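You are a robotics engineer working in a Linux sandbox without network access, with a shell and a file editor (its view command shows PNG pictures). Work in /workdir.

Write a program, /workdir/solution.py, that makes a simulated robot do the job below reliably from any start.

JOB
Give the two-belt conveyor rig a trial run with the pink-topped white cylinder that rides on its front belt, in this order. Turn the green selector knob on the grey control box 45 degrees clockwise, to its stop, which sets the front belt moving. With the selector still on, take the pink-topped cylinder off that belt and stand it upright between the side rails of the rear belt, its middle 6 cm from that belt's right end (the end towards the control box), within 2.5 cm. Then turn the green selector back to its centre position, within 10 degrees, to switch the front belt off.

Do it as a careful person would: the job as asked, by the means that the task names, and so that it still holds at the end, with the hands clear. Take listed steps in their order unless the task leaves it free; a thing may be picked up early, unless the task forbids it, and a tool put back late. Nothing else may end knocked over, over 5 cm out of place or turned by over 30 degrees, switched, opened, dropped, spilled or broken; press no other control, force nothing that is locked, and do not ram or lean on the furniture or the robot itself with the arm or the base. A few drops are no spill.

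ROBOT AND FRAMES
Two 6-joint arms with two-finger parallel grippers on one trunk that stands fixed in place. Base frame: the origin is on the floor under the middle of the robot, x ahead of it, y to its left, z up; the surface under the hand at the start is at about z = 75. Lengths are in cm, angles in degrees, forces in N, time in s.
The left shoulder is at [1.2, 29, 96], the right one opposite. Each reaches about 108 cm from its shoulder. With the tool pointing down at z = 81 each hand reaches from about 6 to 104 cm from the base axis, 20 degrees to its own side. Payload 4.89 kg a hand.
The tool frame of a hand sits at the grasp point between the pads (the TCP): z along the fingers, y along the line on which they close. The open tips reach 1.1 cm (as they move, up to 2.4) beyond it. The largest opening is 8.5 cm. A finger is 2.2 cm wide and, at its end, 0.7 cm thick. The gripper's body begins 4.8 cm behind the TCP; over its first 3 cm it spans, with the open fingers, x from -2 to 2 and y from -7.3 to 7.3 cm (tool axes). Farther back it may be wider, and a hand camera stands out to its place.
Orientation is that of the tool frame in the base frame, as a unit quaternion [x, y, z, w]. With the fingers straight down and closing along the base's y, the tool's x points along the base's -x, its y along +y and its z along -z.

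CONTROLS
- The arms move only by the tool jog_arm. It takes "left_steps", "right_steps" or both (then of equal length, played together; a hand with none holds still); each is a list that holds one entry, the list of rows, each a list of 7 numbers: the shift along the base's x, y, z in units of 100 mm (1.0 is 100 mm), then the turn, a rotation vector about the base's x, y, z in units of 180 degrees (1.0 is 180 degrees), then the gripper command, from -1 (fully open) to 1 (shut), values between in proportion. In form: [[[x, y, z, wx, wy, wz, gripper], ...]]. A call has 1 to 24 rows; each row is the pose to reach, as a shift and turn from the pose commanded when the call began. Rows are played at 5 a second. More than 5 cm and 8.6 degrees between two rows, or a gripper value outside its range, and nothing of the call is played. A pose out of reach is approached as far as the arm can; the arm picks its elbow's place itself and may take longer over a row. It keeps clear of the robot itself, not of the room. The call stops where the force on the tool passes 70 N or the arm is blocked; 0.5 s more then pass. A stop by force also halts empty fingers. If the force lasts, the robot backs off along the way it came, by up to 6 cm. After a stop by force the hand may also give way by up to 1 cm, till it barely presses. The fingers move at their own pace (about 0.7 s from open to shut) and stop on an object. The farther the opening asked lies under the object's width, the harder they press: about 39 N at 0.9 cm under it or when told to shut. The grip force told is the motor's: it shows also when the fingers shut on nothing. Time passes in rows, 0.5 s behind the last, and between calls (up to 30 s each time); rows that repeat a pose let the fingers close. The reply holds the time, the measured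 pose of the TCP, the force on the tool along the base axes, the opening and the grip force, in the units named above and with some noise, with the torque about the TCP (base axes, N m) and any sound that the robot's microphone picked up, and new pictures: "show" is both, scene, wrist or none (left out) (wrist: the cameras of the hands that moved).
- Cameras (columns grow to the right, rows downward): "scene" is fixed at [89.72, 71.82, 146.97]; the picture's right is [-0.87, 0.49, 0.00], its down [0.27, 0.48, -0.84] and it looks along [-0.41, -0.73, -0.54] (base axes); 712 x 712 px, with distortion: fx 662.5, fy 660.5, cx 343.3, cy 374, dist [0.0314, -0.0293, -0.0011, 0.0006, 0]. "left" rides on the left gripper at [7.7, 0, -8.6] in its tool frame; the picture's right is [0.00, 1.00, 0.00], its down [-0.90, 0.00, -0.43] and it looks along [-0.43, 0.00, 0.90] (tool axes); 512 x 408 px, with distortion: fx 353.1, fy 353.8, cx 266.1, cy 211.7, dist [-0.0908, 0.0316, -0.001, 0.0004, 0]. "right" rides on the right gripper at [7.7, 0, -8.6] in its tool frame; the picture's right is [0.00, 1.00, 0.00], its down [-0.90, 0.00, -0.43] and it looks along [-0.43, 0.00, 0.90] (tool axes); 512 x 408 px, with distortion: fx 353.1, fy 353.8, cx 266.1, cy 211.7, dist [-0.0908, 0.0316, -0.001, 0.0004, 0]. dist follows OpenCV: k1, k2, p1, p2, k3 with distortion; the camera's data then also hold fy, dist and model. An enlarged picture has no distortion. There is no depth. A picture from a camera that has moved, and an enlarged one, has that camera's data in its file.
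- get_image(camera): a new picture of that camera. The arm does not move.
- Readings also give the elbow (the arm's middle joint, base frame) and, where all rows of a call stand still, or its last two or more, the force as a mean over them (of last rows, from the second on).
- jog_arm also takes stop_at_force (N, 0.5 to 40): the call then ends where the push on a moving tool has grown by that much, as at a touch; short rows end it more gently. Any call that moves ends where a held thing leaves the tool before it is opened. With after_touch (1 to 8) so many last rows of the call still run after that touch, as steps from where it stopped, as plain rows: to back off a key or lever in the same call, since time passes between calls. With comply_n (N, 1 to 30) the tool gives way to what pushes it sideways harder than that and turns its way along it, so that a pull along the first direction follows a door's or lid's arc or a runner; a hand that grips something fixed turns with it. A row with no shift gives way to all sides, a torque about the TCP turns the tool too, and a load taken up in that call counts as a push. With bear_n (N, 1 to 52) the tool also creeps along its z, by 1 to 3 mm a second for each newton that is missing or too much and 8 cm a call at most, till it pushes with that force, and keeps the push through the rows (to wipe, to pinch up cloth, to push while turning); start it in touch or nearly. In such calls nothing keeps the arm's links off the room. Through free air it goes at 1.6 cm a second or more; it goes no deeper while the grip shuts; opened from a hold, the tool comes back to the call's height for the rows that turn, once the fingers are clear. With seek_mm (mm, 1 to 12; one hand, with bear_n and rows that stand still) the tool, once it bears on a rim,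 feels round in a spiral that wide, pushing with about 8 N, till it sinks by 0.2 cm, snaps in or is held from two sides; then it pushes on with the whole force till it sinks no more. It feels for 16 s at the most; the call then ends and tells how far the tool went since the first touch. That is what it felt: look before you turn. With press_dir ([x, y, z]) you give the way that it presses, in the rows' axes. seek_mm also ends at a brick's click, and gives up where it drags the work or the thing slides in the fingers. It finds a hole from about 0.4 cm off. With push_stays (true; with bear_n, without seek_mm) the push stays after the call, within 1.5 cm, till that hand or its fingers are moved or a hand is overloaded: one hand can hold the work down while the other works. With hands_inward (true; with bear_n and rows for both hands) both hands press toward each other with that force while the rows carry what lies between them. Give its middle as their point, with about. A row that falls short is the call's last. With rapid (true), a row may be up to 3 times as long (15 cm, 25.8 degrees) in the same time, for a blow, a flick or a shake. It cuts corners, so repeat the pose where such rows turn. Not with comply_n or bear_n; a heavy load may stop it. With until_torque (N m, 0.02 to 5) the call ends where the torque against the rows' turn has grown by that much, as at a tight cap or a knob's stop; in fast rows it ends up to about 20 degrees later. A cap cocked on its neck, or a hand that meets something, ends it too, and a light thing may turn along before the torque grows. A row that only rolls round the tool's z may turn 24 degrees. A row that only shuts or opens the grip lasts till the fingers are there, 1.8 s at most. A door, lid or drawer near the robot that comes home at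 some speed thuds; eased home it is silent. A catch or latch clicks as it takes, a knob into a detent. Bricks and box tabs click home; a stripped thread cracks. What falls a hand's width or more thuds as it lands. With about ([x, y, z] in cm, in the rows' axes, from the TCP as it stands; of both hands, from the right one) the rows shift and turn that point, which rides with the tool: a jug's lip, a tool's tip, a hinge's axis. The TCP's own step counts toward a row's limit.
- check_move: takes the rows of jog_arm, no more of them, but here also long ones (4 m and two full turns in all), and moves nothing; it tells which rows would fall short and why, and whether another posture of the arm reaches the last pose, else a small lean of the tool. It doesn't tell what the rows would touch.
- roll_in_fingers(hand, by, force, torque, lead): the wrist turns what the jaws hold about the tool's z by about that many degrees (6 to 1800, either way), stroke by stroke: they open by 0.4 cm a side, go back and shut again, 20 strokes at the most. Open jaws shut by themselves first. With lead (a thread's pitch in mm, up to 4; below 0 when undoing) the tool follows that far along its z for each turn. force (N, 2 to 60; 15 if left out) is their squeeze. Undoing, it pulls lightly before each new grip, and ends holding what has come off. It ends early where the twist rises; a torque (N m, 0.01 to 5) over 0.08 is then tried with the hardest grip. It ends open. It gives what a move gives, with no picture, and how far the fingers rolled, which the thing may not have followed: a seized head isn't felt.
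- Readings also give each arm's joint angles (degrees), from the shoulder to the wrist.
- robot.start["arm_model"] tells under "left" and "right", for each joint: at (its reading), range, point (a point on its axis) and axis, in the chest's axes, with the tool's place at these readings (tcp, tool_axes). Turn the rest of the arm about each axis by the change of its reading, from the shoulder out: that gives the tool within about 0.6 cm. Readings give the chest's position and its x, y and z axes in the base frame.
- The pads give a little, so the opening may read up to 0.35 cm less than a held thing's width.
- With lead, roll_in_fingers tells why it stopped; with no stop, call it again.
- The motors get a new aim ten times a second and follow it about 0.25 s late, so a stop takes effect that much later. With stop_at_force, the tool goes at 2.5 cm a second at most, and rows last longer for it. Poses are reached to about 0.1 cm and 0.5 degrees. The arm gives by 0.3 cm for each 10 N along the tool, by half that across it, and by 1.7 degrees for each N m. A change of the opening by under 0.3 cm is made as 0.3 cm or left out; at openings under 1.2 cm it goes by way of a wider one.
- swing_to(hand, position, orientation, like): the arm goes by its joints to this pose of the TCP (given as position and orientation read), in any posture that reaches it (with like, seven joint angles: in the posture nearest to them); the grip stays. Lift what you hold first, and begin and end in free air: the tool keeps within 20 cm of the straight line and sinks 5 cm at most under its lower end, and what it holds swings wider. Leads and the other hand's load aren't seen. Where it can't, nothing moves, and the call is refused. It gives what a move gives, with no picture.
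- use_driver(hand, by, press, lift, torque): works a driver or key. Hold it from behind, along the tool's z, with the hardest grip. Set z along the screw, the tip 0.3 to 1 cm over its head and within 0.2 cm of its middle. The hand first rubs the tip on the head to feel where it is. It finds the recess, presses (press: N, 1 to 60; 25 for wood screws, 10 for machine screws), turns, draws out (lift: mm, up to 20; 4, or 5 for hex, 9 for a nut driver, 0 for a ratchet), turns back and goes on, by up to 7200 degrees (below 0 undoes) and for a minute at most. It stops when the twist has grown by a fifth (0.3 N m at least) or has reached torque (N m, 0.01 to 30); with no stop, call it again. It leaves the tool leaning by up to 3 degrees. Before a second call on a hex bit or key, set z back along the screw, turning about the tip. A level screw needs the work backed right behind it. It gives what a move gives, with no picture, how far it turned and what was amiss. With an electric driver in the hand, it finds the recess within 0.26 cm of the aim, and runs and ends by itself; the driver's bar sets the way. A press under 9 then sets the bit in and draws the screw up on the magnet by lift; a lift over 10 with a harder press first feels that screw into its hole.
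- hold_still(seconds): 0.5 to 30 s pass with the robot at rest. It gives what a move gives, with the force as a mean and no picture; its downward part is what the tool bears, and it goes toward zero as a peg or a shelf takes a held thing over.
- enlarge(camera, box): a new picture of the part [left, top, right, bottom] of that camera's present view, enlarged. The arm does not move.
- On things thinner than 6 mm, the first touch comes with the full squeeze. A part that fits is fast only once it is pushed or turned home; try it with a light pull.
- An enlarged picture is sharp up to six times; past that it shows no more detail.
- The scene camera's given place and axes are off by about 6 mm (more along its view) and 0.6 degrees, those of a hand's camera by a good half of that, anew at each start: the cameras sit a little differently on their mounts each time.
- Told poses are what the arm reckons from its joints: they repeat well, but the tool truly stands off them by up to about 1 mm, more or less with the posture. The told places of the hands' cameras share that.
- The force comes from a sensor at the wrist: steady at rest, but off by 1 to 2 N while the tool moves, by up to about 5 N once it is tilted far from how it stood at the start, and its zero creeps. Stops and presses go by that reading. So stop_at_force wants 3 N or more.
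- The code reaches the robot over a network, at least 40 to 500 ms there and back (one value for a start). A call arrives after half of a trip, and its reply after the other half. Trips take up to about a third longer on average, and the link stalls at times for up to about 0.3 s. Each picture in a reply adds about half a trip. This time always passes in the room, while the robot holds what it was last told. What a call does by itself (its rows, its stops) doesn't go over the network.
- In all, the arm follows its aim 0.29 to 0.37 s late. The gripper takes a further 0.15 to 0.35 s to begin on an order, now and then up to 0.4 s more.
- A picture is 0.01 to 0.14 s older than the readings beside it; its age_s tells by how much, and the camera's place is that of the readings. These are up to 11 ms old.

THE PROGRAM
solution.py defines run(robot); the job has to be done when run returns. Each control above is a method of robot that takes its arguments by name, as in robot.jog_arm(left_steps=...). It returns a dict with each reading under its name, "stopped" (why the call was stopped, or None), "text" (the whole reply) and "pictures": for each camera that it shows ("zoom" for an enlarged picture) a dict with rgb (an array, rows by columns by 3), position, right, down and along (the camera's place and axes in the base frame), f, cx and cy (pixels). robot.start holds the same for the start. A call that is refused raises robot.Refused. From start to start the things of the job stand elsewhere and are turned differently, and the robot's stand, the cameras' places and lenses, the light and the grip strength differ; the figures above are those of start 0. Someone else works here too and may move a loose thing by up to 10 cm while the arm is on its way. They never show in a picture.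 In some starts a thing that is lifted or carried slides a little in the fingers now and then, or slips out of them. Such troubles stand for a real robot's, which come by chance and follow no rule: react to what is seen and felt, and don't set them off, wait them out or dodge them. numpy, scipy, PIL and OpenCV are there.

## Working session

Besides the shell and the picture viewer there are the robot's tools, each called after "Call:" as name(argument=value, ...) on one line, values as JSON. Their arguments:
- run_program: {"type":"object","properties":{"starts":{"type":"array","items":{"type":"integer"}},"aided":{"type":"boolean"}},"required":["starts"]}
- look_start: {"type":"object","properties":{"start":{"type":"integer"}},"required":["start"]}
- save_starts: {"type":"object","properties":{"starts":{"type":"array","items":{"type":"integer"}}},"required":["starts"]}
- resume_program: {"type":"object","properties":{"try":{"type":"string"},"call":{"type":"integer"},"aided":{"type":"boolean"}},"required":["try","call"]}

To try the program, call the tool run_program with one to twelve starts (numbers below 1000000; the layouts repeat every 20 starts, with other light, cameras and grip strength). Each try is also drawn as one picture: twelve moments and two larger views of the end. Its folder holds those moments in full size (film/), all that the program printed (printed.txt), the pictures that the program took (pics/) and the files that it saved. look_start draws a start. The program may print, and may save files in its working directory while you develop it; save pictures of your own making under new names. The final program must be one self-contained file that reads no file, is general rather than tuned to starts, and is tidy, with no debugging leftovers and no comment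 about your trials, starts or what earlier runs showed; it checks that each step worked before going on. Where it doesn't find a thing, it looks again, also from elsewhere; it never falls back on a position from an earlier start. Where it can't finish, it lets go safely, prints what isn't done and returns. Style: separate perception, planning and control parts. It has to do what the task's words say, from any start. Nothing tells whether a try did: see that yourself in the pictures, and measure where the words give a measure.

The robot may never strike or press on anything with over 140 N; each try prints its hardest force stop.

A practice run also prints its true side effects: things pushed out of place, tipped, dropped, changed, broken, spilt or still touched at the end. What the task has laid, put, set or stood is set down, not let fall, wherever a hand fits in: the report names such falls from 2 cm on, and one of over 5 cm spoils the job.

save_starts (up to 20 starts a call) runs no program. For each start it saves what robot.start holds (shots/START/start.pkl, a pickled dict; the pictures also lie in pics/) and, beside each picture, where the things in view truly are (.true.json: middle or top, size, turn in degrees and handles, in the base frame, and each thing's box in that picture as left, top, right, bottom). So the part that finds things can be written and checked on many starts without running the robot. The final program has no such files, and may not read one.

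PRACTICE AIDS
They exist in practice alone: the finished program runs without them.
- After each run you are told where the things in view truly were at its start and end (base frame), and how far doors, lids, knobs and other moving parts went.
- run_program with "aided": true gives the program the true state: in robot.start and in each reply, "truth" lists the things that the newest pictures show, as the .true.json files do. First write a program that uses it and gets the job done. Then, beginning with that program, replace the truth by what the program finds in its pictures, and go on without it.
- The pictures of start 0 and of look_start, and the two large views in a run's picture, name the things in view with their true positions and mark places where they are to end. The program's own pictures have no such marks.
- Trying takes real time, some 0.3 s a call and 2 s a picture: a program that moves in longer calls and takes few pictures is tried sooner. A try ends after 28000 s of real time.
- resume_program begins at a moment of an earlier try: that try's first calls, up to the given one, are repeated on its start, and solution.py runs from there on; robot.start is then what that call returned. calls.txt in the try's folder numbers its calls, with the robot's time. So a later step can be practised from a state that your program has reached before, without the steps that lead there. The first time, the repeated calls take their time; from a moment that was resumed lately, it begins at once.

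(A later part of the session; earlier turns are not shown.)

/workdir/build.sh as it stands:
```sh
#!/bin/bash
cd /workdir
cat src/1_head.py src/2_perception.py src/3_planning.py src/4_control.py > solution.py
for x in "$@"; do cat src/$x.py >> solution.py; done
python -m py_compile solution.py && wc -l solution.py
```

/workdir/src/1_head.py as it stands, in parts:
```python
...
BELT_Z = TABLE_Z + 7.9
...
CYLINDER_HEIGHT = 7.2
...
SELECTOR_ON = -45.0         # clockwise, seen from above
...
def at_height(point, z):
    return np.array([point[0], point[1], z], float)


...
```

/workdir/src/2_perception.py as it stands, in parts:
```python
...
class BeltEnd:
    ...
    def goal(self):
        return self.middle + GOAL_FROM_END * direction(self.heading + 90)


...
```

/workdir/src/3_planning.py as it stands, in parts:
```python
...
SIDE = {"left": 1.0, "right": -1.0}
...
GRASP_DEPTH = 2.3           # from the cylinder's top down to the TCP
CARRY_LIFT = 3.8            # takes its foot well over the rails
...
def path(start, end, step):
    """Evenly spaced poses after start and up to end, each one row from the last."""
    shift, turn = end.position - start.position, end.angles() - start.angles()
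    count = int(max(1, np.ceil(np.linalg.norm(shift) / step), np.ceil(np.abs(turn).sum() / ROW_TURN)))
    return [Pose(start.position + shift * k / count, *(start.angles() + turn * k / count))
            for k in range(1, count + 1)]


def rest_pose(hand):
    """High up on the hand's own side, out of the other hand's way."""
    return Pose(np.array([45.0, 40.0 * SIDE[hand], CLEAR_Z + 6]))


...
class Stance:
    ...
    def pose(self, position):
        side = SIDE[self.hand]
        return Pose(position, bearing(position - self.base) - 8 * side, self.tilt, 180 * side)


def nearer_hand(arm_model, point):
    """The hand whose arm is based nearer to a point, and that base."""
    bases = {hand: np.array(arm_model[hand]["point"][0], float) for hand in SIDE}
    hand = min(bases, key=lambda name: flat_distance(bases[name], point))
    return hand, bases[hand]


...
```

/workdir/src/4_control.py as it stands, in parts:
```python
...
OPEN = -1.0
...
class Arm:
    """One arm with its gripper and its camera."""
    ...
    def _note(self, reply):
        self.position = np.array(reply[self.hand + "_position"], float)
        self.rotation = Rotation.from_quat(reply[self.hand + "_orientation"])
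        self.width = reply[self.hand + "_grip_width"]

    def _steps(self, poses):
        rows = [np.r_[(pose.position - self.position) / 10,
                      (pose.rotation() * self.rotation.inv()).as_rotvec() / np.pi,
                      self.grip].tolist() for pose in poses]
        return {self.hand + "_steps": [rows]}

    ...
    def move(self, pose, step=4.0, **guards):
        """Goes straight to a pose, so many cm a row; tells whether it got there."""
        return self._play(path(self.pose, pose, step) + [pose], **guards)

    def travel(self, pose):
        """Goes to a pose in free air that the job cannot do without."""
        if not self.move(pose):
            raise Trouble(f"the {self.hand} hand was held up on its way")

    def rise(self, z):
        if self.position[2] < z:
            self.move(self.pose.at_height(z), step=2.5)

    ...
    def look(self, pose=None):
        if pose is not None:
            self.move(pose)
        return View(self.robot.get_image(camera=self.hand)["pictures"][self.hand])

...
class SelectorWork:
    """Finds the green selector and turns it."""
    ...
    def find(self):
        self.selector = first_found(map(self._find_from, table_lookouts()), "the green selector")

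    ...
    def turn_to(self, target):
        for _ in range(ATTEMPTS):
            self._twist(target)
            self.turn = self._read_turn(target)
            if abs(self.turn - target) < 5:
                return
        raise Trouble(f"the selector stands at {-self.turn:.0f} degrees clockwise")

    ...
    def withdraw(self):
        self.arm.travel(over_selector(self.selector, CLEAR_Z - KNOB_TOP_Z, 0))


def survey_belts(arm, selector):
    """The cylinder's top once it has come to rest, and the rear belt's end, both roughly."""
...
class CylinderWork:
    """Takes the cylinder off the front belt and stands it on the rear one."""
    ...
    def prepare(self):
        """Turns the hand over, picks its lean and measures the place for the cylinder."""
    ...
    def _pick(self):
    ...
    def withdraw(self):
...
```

```bash
cd /workdir && cut -c1-200 runs/007_start32/log.txt | sed -n 1,200p | grep -v "get_image" | awk 'NR<=70' ; for d in runs/007_*; do echo $d; grep -A14 -m1 " w 3\.[89]" $d/log.txt | grep -E "find_spot|TRUTH|stopped" | cut -c1-110; done
```

```text
1 2.4 l [44.99, 39.97, 115.95] j6 -17.2 F [0.1, -0.5, 0.1] -0.01 w 8.51 0.0   ('TRUTH', [60.0, 33.9, 86.4], 0)
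2 3.9 r [60.92, -33.99, 109.99] j6 -5.6 F [-0.5, -0.1, -0.8] 0.0 w 8.51 0.0   ('TRUTH', [60.0, 33.9, 86.4], 0)
3 6.0 r [44.99, -28.03, 115.99] j6 0.9 F [0.2, 0.4, -0.8] 0.01 w 8.51 0.1   ('TRUTH', [60.0, 33.9, 86.4], 0)
     spot_selector {'top': [49.19, -32.04, 81.3], 'heading': -0.61}
5 8.8 r [49.14, -31.98, 96.3] j6 -4.1 F [-0.3, 0.3, 0.0] 0.0 w 8.51 0.1   ('TRUTH', [60.0, 33.9, 86.4], 0)
     spot_selector {'top': [49.15, -32.01, 81.3], 'heading': -0.71}
7 12.9 r [49.26, -32.02, 89.27] j6 85.9 F [-0.2, 0.6, 0.3] 0.01 w 8.51 0.0   ('TRUTH', [60.0, 33.9, 86.4], 0)
     measure_bar [[49.75, -32.04, 81.3], 1.12]
9 18.6 r [49.11, -32.0, 89.39] j6 -78.7 F [-0.9, 0.3, -0.7] 0.01 w 8.51 0.0   ('TRUTH', [60.0, 33.9, 86.4], 0)
10 20.1 r [49.14, -32.04, 89.25] j6 -93.9 F [-0.4, 0.1, -0.5] -0.01 w 8.51 0.1   ('TRUTH', [60.0, 33.9, 86.4], 0)
     measure_bar [[49.37, -32.17, 81.3], -0.93]
12 23.9 r [49.52, -32.09, 87.3] j6 -4.5 F [-0.7, 0.5, -0.2] 0.0 w 3.39 0.0   ('TRUTH', [60.0, 33.9, 86.4], 0)
13 26.9 r [49.63, -32.09, 82.55] j6 -4.8 F [-0.5, 0.2, 0.8] 0.0 w 3.39 0.0   ('TRUTH', [60.0, 33.9, 86.4], 0)
14 29.0 r [49.51, -32.2, 82.45] j6 -5.0 F [-2.8, -1.6, 0.3] 0.0 w 0.99 26.3   ('TRUTH', [60.0, 33.9, 86.4], 0)
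15 31.5 r [49.54, -32.16, 82.45] j6 40.6 F [-4.3, -4.9, -0.3] 0.45 w 0.99 26.5  ['heard: click'] ('TRUTH', [60.0, 25.3, 86.4], 0)
16 34.0 r [49.57, -31.95, 82.56] j6 42.0 F [-0.5, 0.4, -0.7] -0.02 w 3.36 0.1   ('TRUTH', [60.0, 5.3, 86.4], 0)
17 35.8 r [49.56, -32.08, 89.3] j6 41.5 F [0.0, 0.3, -1.0] -0.02 w 3.39 0.0   ('TRUTH', [59.9, -8.3, 86.4], 0)
18 39.4 r [49.58, -32.09, 89.3] j6 -49.6 F [-0.2, 0.4, -0.4] 0.0 w 8.51 0.0   ('TRUTH', [59.9, -8.4, 86.4], 0)
     measure_bar [[49.36, -32.07, 81.3], -47.1]
20 42.2 r [49.55, -32.15, 109.97] j6 -5.0 F [-0.4, 0.1, -0.6] -0.02 w 8.51 0.1   ('TRUTH', [59.9, -8.4, 86.4], 0)
21 44.8 r [57.52, -8.1, 113.98] j6 21.0 F [-1.0, -0.2, -0.3] 0.0 w 8.51 0.0   ('TRUTH', [59.9, -8.4, 86.4], 0)
     spot_rear_end {'middle': [85.06, -12.64, 82.9], 'heading': 0.09}
     find_spot {'middle': [59.84, -8.2, 90.1], 'radius': 1.64}
23 hold_still ('TRUTH', [59.9, -8.4, 86.4], 0)
     find_spot {'middle': [59.82, -8.21, 90.1], 'radius': 1.64}
25 52.3 r [59.07, -8.15, 111.44] j6 110.1 F [-0.5, 0.1, 0.8] -0.01 w 8.51 0.0   ('TRUTH', [59.9, -8.4, 86.4], 0)
26 55.8 r [59.76, -8.22, 110.04] j6 158.1 F [-0.5, 0.4, 1.2] -0.05 w 8.51 0.0   ('TRUTH', [59.9, -8.4, 86.4], 0)
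27 check_move every row is in reach
28 58.7 r [85.09, -6.64, 95.91] j6 162.8 F [-0.4, 0.3, 1.1] -0.03 w 8.51 0.1   ('TRUTH', [59.9, -8.4, 86.4], 0)
     measure_rear_end {'middle': [84.77, -12.95, 82.9], 'heading': -0.37}
30 60.6 r [85.07, -6.63, 99.07] j6 162.8 F [-0.4, 0.1, 0.9] -0.03 w 8.51 0.1   ('TRUTH', [59.9, -8.4, 86.4], 0)
31 63.1 r [59.85, -8.18, 100.1] j6 158.0 F [0.1, -0.2, 1.4] 0.02 w 8.51 0.1   ('TRUTH', [59.9, -8.4, 86.4], 0)
     find_spot {'middle': [59.97, -8.57, 90.1], 'radius': 1.62}
33 65.0 r [59.84, -8.6, 94.1] j6 158.2 F [-0.4, -0.1, 1.9] -0.01 w 8.51 0.0   ('TRUTH', [59.9, -8.4, 86.4], 0)
     find_spot {'middle': [59.98, -8.57, 90.1], 'radius': 1.61}
35 69.1 r [60.02, -8.56, 87.8] j6 157.7 F [-0.7, 0.1, 1.6] -0.03 w 8.51 0.0   ('TRUTH', [59.9, -8.4, 86.4], 0)
     find_spot {'middle': [59.92, -8.63, 90.1], 'radius': 1.64}
37 71.5 r [60.01, -8.56, 87.81] j6 158.2 F [-0.5, 0.1, 1.9] -0.03 w 3.87 33.4   ('TRUTH', [60.0, -8.5, 86.4], 0)
39 73.5 r [60.01, -8.57, 91.6] j6 158.2 F [-0.4, 0.7, 0.7] -0.06 w 3.87 33.1   ('TRUTH', [60.0, -8.5, 90.2], 0)
40 77.3 r [84.77, -7.0, 91.6] j6 162.6 F [-0.3, 0.0, 0.8] -0.01 w 3.87 32.8   ('TRUTH', [84.8, -7.0, 90.2], 0)
     find_spot {'middle': [84.78, -7.18, 93.9], 'radius': 1.63}
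42 78.9 r [84.82, -6.76, 91.59] j6 162.6 F [-0.4, -0.4, 1.0] 0.0 w 3.87 32.5   ('TRUTH', [84.8, -6.7, 90.2], 0)
43 81.8 r [84.83, -6.72, 87.82] j6 163.2 F [0.2, -0.4, 2.3] 0.04 w 3.87 32.8 stopped in row 11 (right hand): the force on the tool changed by as much as was asked; the  ('TRUTH', [84.9, -6.7, 86.4], 0
44 83.8 r [84.82, -6.72, 87.82] j6 163.2 F [-0.2, -0.7, 1.5] 0.03 w 6.88 0.1   ('TRUTH', [84.8, -6.7, 86.4], 0)
45 85.7 r [84.87, -6.73, 96.05] j6 162.7 F [-0.5, 0.4, 0.9] -0.05 w 6.88 0.0   ('TRUTH', [84.8, -6.7, 86.4], 0)
     find_spot {'middle': [84.81, -6.84, 90.1], 'radius': 1.61}
     stands_at_goal True
47 88.6 r [66.25, -15.06, 110.02] j6 158.6 F [0.1, -0.4, 1.1] 0.02 w 8.51 0.1   ('TRUTH', [84.8, -6.7, 86.4], 0)
48 93.9 r [66.25, -15.08, 110.01] j6 61.7 F [0.3, 0.0, 0.0] 0.0 w 8.51 0.1   ('TRUTH', [84.8, -6.7, 86.4], 0)
49 97.2 r [66.26, -15.02, 110.04] j6 12.7 F [-0.2, 0.1, -0.6] 0.0 w 8.51 0.1   ('TRUTH', [84.8, -6.7, 86.4], 0)
50 99.7 r [49.52, -32.13, 109.92] j6 42.4 F [0.3, 0.5, -0.6] -0.01 w 8.51 0.1   ('TRUTH', [84.8, -6.7, 86.4], 0)
51 102.0 r [49.54, -32.08, 87.35] j6 42.2 F [-0.3, 0.2, -0.3] 0.0 w 3.39 0.0   ('TRUTH', [84.8, -6.7, 86.4], 0)
52 105.0 r [49.58, -32.09, 82.54] j6 42.7 F [0.0, 0.0, -0.2] 0.0 w 3.39 0.0   ('TRUTH', [84.8, -6.7, 86.4], 0)
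53 107.1 r [49.55, -32.17, 82.4] j6 41.7 F [-2.4, -2.1, -0.5] 0.4 w 1.04 20.1   ('TRUTH', [84.8, -6.7, 86.4], 0)
54 109.6 r [49.52, -32.22, 82.4] j6 -3.9 F [-0.9, -6.5, -0.2] 0.01 w 0.99 33.0  ['heard: click'] ('TRUTH', [84.8, -6.7, 86.4], 0)
55 111.7 r [49.58, -31.89, 82.67] j6 -4.9 F [0.2, 0.4, -0.6] 0.0 w 3.36 0.1   ('TRUTH', [84.8, -6.7, 86.4], 0)
56 113.3 r [49.57, -32.15, 89.33] j6 -4.5 F [0.3, 0.7, -0.6] -0.01 w 3.36 0.1   ('TRUTH', [84.8, -6.7, 86.4], 0)
57 116.8 r [49.6, -32.1, 89.25] j6 -94.9 F [-0.5, 0.6, -0.4] 0.0 w 8.51 0.2   ('TRUTH', [84.8, -6.7, 86.4], 0)
     measure_bar [[49.36, -32.18, 81.3], -1.81]
59 120.7 r [49.52, -32.08, 110.0] j6 -4.7 F [0.0, 0.1, -0.6] -0.01 w 8.51 0.1   ('TRUTH', [84.8, -6.7, 86.4], 0)
runs/007_start25
37 72.0 l [59.95, 1.66, 87.8] j6 159.1 F [0.5, -1.4, -0.6] 0.07 w 3.81 23.1   ('TRUTH', [60.0, 1.6, 86.4], 0)
38 get_image ('TRUTH', [60.0, 1.6, 86.4], 0)
39 74.0 l [60.01, 1.6, 91.65] j6 159.7 F [0.5, -1.2, -1.6] 0.03 w 3.81 22.6   ('TRUTH', [60.0, 1.5, 90.2], 0)
40 77.6 l [84.78, 3.23, 91.52] j6 162.8 F [-0.7, -1.8, -1.3] 0.14 w 3.81 22.8   ('TRUTH', [84.8, 3.2, 90.1], 0
41 get_image ('TRUTH', [84.8, 3.2, 90.1], 0)
     find_spot {'middle': [84.76, 3.26, 93.82], 'radius': 1.51}
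42 79.2 l [84.95, 3.25, 91.61] j6 163.0 F [0.2, -1.3, -1.5] 0.08 w 3.81 22.5   ('TRUTH', [85.0, 3.2, 90.2], 0)
43 81.9 l [84.84, 3.13, 87.82] j6 163.0 F [-0.1, -1.3, 0.5] 0.09 w 3.81 22.8 stopped in row 10 (left hand): th
44 84.0 l [84.83, 3.13, 87.82] j6 163.0 F [-0.1, -1.2, -0.7] 0.09 w 6.83 0.1   ('TRUTH', [84.9, 3.1, 86.4], 0)
45 85.8 l [84.8, 3.13, 96.11] j6 163.0 F [-0.5, -1.3, -1.3] 0.1 w 6.83 0.1   ('TRUTH', [84.9, 3.1, 86.4], 0)
46 get_image ('TRUTH', [84.9, 3.1, 86.4], 0)
     find_spot {'middle': [84.88, 3.2, 90.1], 'radius': 1.54}
47 88.6 l [65.24, 12.8, 109.95] j6 159.3 F [0.6, -0.8, -1.3] 0.02 w 8.52 0.2   ('TRUTH', [84.9, 3.1, 86.4], 0)
48 93.9 l [65.2, 12.83, 109.96] j6 63.1 F [-1.0, -0.6, 0.1] 0.02 w 8.52 0.1   ('TRUTH', [84.9, 3.1, 86.4], 0)
runs/007_start28
36 71.9 r [69.94, -18.18, 87.74] j6 159.5 F [0.2, -1.2, -0.4] 0.11 w 3.96 21.8   ('TRUTH', [69.9, -18.3, 86.4]
37 get_image ('TRUTH', [69.9, -18.3, 86.4], 0)
38 74.1 r [69.83, -18.29, 91.61] j6 159.5 F [-0.3, -0.8, -0.9] 0.04 w 3.96 21.5   ('TRUTH', [69.7, -18.3, 90.3
39 77.8 r [94.81, -16.48, 91.58] j6 163.5 F [-0.7, -1.4, 0.0] 0.06 w 3.96 22.1   ('TRUTH', [94.7, -16.5, 90.2]
40 get_image ('TRUTH', [94.7, -16.6, 90.2], 1)
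     find_spot {'middle': [94.69, -16.36, 93.88], 'radius': 1.49}
41 79.6 r [94.93, -16.66, 91.59] j6 163.4 F [-1.0, -0.3, -0.4] 0.0 w 3.96 21.6   ('TRUTH', [94.8, -16.7, 90.2]
42 82.5 r [94.93, -16.67, 87.76] j6 163.4 F [-0.6, -1.1, 1.8] 0.08 w 3.96 22.0 stopped in row 10 (right hand):
43 84.6 r [94.94, -16.66, 87.76] j6 163.8 F [-0.5, -1.3, 0.3] 0.09 w 6.85 0.0   ('TRUTH', [94.9, -16.7, 86.4],
44 86.5 r [94.91, -16.72, 96.08] j6 163.2 F [0.1, -0.7, -0.6] 0.04 w 6.85 0.0   ('TRUTH', [94.9, -16.7, 86.4],
45 get_image ('TRUTH', [94.9, -16.7, 86.4], 0)
     find_spot {'middle': [94.81, -16.55, 90.1], 'radius': 1.54}
46 89.8 r [69.45, -23.89, 110.02] j6 159.1 F [-0.1, -0.4, -0.2] 0.03 w 8.53 0.0   ('TRUTH', [94.9, -16.7, 86.4
47 95.1 r [69.5, -23.92, 110.02] j6 52.8 F [0.0, -0.3, 0.5] 0.02 w 8.53 0.1   ('TRUTH', [94.9, -16.7, 86.4], 0
runs/007_start32
37 71.5 r [60.01, -8.56, 87.81] j6 158.2 F [-0.5, 0.1, 1.9] -0.03 w 3.87 33.4   ('TRUTH', [60.0, -8.5, 86.4], 
38 get_image ('TRUTH', [60.0, -8.5, 86.4], 0)
39 73.5 r [60.01, -8.57, 91.6] j6 158.2 F [-0.4, 0.7, 0.7] -0.06 w 3.87 33.1   ('TRUTH', [60.0, -8.5, 90.2], 0
40 77.3 r [84.77, -7.0, 91.6] j6 162.6 F [-0.3, 0.0, 0.8] -0.01 w 3.87 32.8   ('TRUTH', [84.8, -7.0, 90.2], 0)
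41 get_image ('TRUTH', [84.8, -7.0, 90.2], 0)
     find_spot {'middle': [84.78, -7.18, 93.9], 'radius': 1.63}
42 78.9 r [84.82, -6.76, 91.59] j6 162.6 F [-0.4, -0.4, 1.0] 0.0 w 3.87 32.5   ('TRUTH', [84.8, -6.7, 90.2], 0
43 81.8 r [84.83, -6.72, 87.82] j6 163.2 F [0.2, -0.4, 2.3] 0.04 w 3.87 32.8 stopped in row 11 (right hand): t
44 83.8 r [84.82, -6.72, 87.82] j6 163.2 F [-0.2, -0.7, 1.5] 0.03 w 6.88 0.1   ('TRUTH', [84.8, -6.7, 86.4], 0
45 85.7 r [84.87, -6.73, 96.05] j6 162.7 F [-0.5, 0.4, 0.9] -0.05 w 6.88 0.0   ('TRUTH', [84.8, -6.7, 86.4], 0
46 get_image ('TRUTH', [84.8, -6.7, 86.4], 0)
     find_spot {'middle': [84.81, -6.84, 90.1], 'radius': 1.61}
47 88.6 r [66.25, -15.06, 110.02] j6 158.6 F [0.1, -0.4, 1.1] 0.02 w 8.51 0.1   ('TRUTH', [84.8, -6.7, 86.4], 
48 93.9 r [66.25, -15.08, 110.01] j6 61.7 F [0.3, 0.0, 0.0] 0.0 w 8.51 0.1   ('TRUTH', [84.8, -6.7, 86.4], 0)
runs/007_start33
36 69.1 r [60.1, -13.25, 87.79] j6 157.1 F [-0.3, 2.7, -0.3] -0.15 w 3.92 34.3   ('TRUTH', [59.9, -13.3, 86.4]
37 get_image ('TRUTH', [59.9, -13.3, 86.4], 0)
38 71.2 r [60.15, -13.28, 91.55] j6 157.0 F [-0.5, 2.4, -0.7] -0.15 w 3.92 34.7   ('TRUTH', [59.9, -13.4, 90.2
39 74.9 r [84.92, -11.53, 91.65] j6 162.7 F [-1.0, 2.0, 0.0] -0.13 w 3.92 35.0   ('TRUTH', [84.7, -11.5, 90.3]
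40 get_image ('TRUTH', [84.7, -11.6, 90.3], 0)
     find_spot {'middle': [84.92, -11.47, 93.95], 'radius': 1.44}
41 76.5 r [84.97, -11.59, 91.57] j6 162.6 F [-1.2, 2.3, -0.1] -0.15 w 3.92 35.3   ('TRUTH', [84.8, -11.6, 90.2
42 79.3 r [84.92, -11.51, 87.78] j6 162.7 F [-0.9, 2.3, 1.5] -0.16 w 3.92 34.9 stopped in row 10 (right hand):
43 81.5 r [84.92, -11.51, 87.78] j6 162.7 F [-1.0, 2.3, 0.6] -0.14 w 6.8 0.1   ('TRUTH', [84.7, -11.6, 86.4], 
44 83.4 r [84.92, -11.53, 96.08] j6 162.6 F [-0.8, 2.1, -0.3] -0.15 w 6.8 0.0   ('TRUTH', [84.7, -11.6, 86.4],
45 get_image ('TRUTH', [84.7, -11.6, 86.4], 0)
     find_spot {'middle': [84.92, -11.49, 90.1], 'radius': 1.51}
46 86.1 r [67.55, -18.27, 110.04] j6 158.3 F [-0.3, 2.3, -0.6] -0.1 w 8.5 0.1   ('TRUTH', [84.7, -11.6, 86.4],
47 91.4 r [67.56, -18.26, 109.98] j6 56.7 F [0.0, 0.7, 0.1] -0.01 w 8.5 0.0   ('TRUTH', [84.7, -11.6, 86.4], 0
runs/007_start34
36 71.3 r [64.72, -13.06, 87.8] j6 158.5 F [1.4, -1.4, 0.3] 0.12 w 3.92 23.6   ('TRUTH', [64.7, -13.1, 86.4], 
37 get_image ('TRUTH', [64.7, -13.1, 86.4], 0)
38 73.5 r [64.68, -13.09, 91.62] j6 158.5 F [1.5, -1.7, 0.0] 0.14 w 3.92 24.5   ('TRUTH', [64.7, -13.1, 90.2],
39 77.2 r [89.63, -11.28, 91.57] j6 163.0 F [0.9, -2.0, -0.2] 0.12 w 3.92 23.0   ('TRUTH', [89.6, -11.3, 90.2]
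40 get_image ('TRUTH', [89.6, -11.3, 90.2], 0)
     find_spot {'middle': [89.51, -10.96, 93.87], 'radius': 1.47}
41 79.0 r [89.66, -11.55, 91.55] j6 162.8 F [1.2, -1.5, -0.3] 0.1 w 3.92 24.1   ('TRUTH', [89.7, -11.6, 90.2],
42 81.9 r [89.74, -11.68, 87.79] j6 163.3 F [1.9, -1.5, 1.4] 0.12 w 3.92 23.7 stopped in row 11 (right hand): 
43 84.1 r [89.74, -11.67, 87.79] j6 163.2 F [1.8, -1.8, 0.7] 0.14 w 6.85 0.1   ('TRUTH', [89.7, -11.7, 86.4], 
44 86.1 r [89.72, -11.65, 96.09] j6 162.6 F [1.1, -1.8, -0.1] 0.12 w 6.85 0.0   ('TRUTH', [89.7, -11.7, 86.4],
45 get_image ('TRUTH', [89.7, -11.7, 86.4], 0)
     find_spot {'middle': [89.56, -11.28, 90.1], 'radius': 1.56}
46 89.0 r [68.05, -19.54, 109.95] j6 158.9 F [1.7, -1.8, -0.2] 0.13 w 8.51 0.0   ('TRUTH', [89.7, -11.7, 86.4]
47 94.4 r [68.06, -19.54, 109.97] j6 55.5 F [0.6, -0.6, 0.6] 0.02 w 8.51 0.1   ('TRUTH', [89.7, -11.7, 86.4], 
runs/007_start35
36 65.1 r [64.73, -8.53, 87.74] j6 159.3 F [-0.5, -2.9, 0.8] 0.2 w 3.93 28.0   ('TRUTH', [64.9, -8.4, 86.4], 0
37 get_image ('TRUTH', [64.9, -8.4, 86.4], 0)
38 66.9 r [64.75, -8.49, 91.65] j6 159.3 F [-0.4, -2.7, 0.2] 0.15 w 3.93 28.0   ('TRUTH', [64.9, -8.4, 90.3], 
39 70.5 r [89.64, -6.87, 91.53] j6 163.1 F [-0.9, -2.6, 0.6] 0.16 w 3.93 27.4   ('TRUTH', [89.8, -6.8, 90.2], 
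40 get_image ('TRUTH', [89.8, -6.8, 90.2], 1)
     find_spot {'middle': [89.59, -6.85, 93.83], 'radius': 1.5}
41 72.0 r [89.6, -6.87, 91.63] j6 163.1 F [-0.6, -2.7, 0.7] 0.18 w 3.93 27.8   ('TRUTH', [89.8, -6.8, 90.3], 0
42 74.8 r [89.81, -6.92, 87.78] j6 163.2 F [0.3, -2.6, 1.8] 0.21 w 3.93 27.8 stopped in row 11 (right hand): t
43 76.8 r [89.81, -6.92, 87.78] j6 163.2 F [0.2, -2.6, 1.1] 0.21 w 6.8 0.1   ('TRUTH', [90.0, -6.8, 86.4], 0)
44 78.5 r [89.81, -6.91, 96.08] j6 163.6 F [0.0, -2.6, 0.8] 0.19 w 6.8 0.1   ('TRUTH', [90.0, -6.8, 86.4], 0)
45 get_image ('TRUTH', [90.0, -6.8, 86.4], 0)
     find_spot {'middle': [89.79, -6.95, 90.1], 'radius': 1.55}
46 81.4 r [66.9, -16.54, 109.97] j6 158.6 F [-0.4, -2.9, 0.5] 0.19 w 8.51 0.1   ('TRUTH', [90.0, -6.8, 86.4], 
47 86.6 r [66.91, -16.49, 109.98] j6 61.3 F [-0.7, -0.7, 0.2] 0.03 w 8.51 0.0   ('TRUTH', [90.0, -6.8, 86.4], 
runs/007_start37
36 65.0 r [65.22, -13.72, 87.8] j6 159.0 F [0.4, -0.6, 1.0] 0.0 w 3.92 20.5   ('TRUTH', [65.2, -13.7, 86.4], 0
37 get_image ('TRUTH', [65.2, -13.7, 86.4], 0)
38 66.6 r [65.36, -13.72, 91.58] j6 158.4 F [0.0, -0.3, 0.6] -0.01 w 3.92 21.0   ('TRUTH', [65.3, -13.7, 90.2]
39 70.1 r [90.07, -12.02, 91.56] j6 163.5 F [-0.1, -0.7, 0.4] -0.01 w 3.92 20.5   ('TRUTH', [90.0, -12.0, 90.2
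40 get_image ('TRUTH', [90.0, -12.0, 90.2], 0)
     find_spot {'middle': [90.27, -12.36, 93.86], 'radius': 1.51}
41 71.3 r [89.97, -11.69, 91.6] j6 163.2 F [0.2, -0.7, 0.7] 0.0 w 3.92 20.9   ('TRUTH', [89.9, -11.7, 90.2], 0
42 74.1 r [89.98, -11.69, 87.82] j6 163.8 F [-0.2, -0.6, 1.9] -0.01 w 3.92 21.0 stopped in row 11 (right hand)
43 75.9 r [89.98, -11.69, 87.82] j6 163.8 F [0.0, -0.7, 1.2] 0.0 w 6.85 0.0   ('TRUTH', [89.9, -11.7, 86.4], 0
44 77.6 r [89.98, -11.69, 96.11] j6 163.2 F [-0.1, -0.3, 0.9] -0.01 w 6.85 0.1   ('TRUTH', [89.9, -11.7, 86.4]
45 get_image ('TRUTH', [89.9, -11.7, 86.4], 0)
     find_spot {'middle': [90.25, -12.04, 90.1], 'radius': 1.56}
46 80.2 r [68.09, -19.6, 110.01] j6 158.9 F [0.3, -0.5, 0.9] -0.01 w 8.53 0.0   ('TRUTH', [89.9, -11.7, 86.4],
47 85.2 r [68.07, -19.61, 109.95] j6 55.2 F [0.0, -0.5, 0.5] -0.01 w 8.53 0.0   ('TRUTH', [89.9, -11.7, 86.4],
runs/007_start38
36 71.0 r [59.94, -8.74, 87.85] j6 157.6 F [-0.1, 0.0, 1.1] -0.06 w 3.89 34.6   ('TRUTH', [60.1, -8.6, 86.4], 
37 get_image ('TRUTH', [60.1, -8.6, 86.4], 0)
38 73.1 r [59.98, -8.69, 91.57] j6 158.2 F [0.4, 0.3, 0.3] -0.09 w 3.89 34.6   ('TRUTH', [60.1, -8.6, 90.1], 0
39 76.8 r [84.82, -7.11, 91.59] j6 162.9 F [-0.2, -0.1, 1.0] -0.07 w 3.89 34.4   ('TRUTH', [85.0, -7.0, 90.2],
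40 get_image ('TRUTH', [84.9, -7.0, 90.2], 1)
     find_spot {'middle': [84.89, -7.33, 93.89], 'radius': 1.61}
41 78.5 r [84.83, -6.88, 91.6] j6 163.1 F [0.0, -0.2, 0.9] -0.06 w 3.89 34.6   ('TRUTH', [85.0, -6.8, 90.2], 1
42 81.4 r [84.77, -6.8, 87.86] j6 162.7 F [0.3, 0.0, 2.3] -0.06 w 3.89 34.2 stopped in row 10 (right hand): th
43 83.5 r [84.77, -6.8, 87.86] j6 163.3 F [0.1, -0.1, 1.7] -0.03 w 6.84 0.1   ('TRUTH', [84.9, -6.7, 86.4], 0)
44 85.4 r [84.74, -6.79, 96.1] j6 162.9 F [0.6, 0.3, 1.0] -0.07 w 6.84 0.1   ('TRUTH', [84.9, -6.7, 86.4], 0)
45 get_image ('TRUTH', [84.9, -6.7, 86.4], 0)
     find_spot {'middle': [84.93, -7.01, 90.1], 'radius': 1.58}
46 88.3 r [66.26, -15.05, 109.96] j6 158.7 F [0.8, 0.4, 1.2] -0.07 w 8.53 0.0   ('TRUTH', [84.9, -6.7, 86.4], 
47 93.6 r [66.29, -15.03, 110.0] j6 61.5 F [0.5, 0.2, 0.5] -0.02 w 8.53 0.0   ('TRUTH', [84.9, -6.7, 86.4], 0)
```

```bash
cd /workdir && cat > src/8_drop_probe.py <<'E'


# ---- development only: drop the cylinder on purpose and take pictures ----
import json, os
def _truth(r): return {x["name"]: x for x in r.get("truth") or []}
def run(robot):
    rng = np.random.default_rng(int(abs(robot.start["right_position"][0] * 1000 + robot.start["left_position"][1] * 77) + robot.start["pictures"]["scene"]["f"] * 1000))
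    arms = {hand: Arm(robot, hand) for hand in SIDE}
    arms["left"].travel(rest_pose("left"))
    knob = SelectorWork(arms["right"]); knob.find(); knob.turn_to(SELECTOR_ON); knob.withdraw()
    top, end = survey_belts(arms["right"], knob.selector)
    hand, base = nearer_hand(robot.start["arm_model"], end.goal())
    if hand == "left": arms["right"].travel(rest_pose("right"))
    work = CylinderWork(arms[hand], base, top, end); work.prepare(); arm = work.arm
    mid = (work.top + work.end.goal()) / 2
    st = replace(work.stance, tilt=30.0)
    poses = [st.pose(at_height(mid + d, z)) for d, z in (([-3, -9, 0], 104), ([-3, 9, 0], 104), ([-14, 0, 0], 102), ([5, 0, 0], 102))]
    out = dict(top=work.top.tolist(), goal=work.end.goal().tolist(), hand=hand)
    arm.rise(100)
    for p in poses: arm.look(p)
    work._pick()
    z = BELT_Z + CYLINDER_HEIGHT - GRASP_DEPTH + CARRY_LIFT
    arm.move(arm.pose.at_height(z), step=1.5)
    P = path(arm.pose, work.stance.pose(at_height(work.end.goal(), z)), 2)
    k = int(rng.integers(0, len(P) - 3)); out["k"] = k
    steps = arm._steps(P[:k + 4])
    for row in steps[hand + "_steps"][0][k:]: row[6] = -0.3
    r = robot.jog_arm(**steps, show="none"); arm._note(r); arm.pose = P[k + 3]
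    arm.grip = OPEN
    arm.rise(100)
    for p in poses:
        arm.move(p); r = robot.get_image(camera=hand)
        T = _truth(r)
        for n in ("pink-topped cylinder", "pink-spot cap"):
            if n in T: out[n] = T[n]
    json.dump(out, open("drop.json", "w"))
E
./build.sh 8_drop_probe
```

```text
701 solution.py
```

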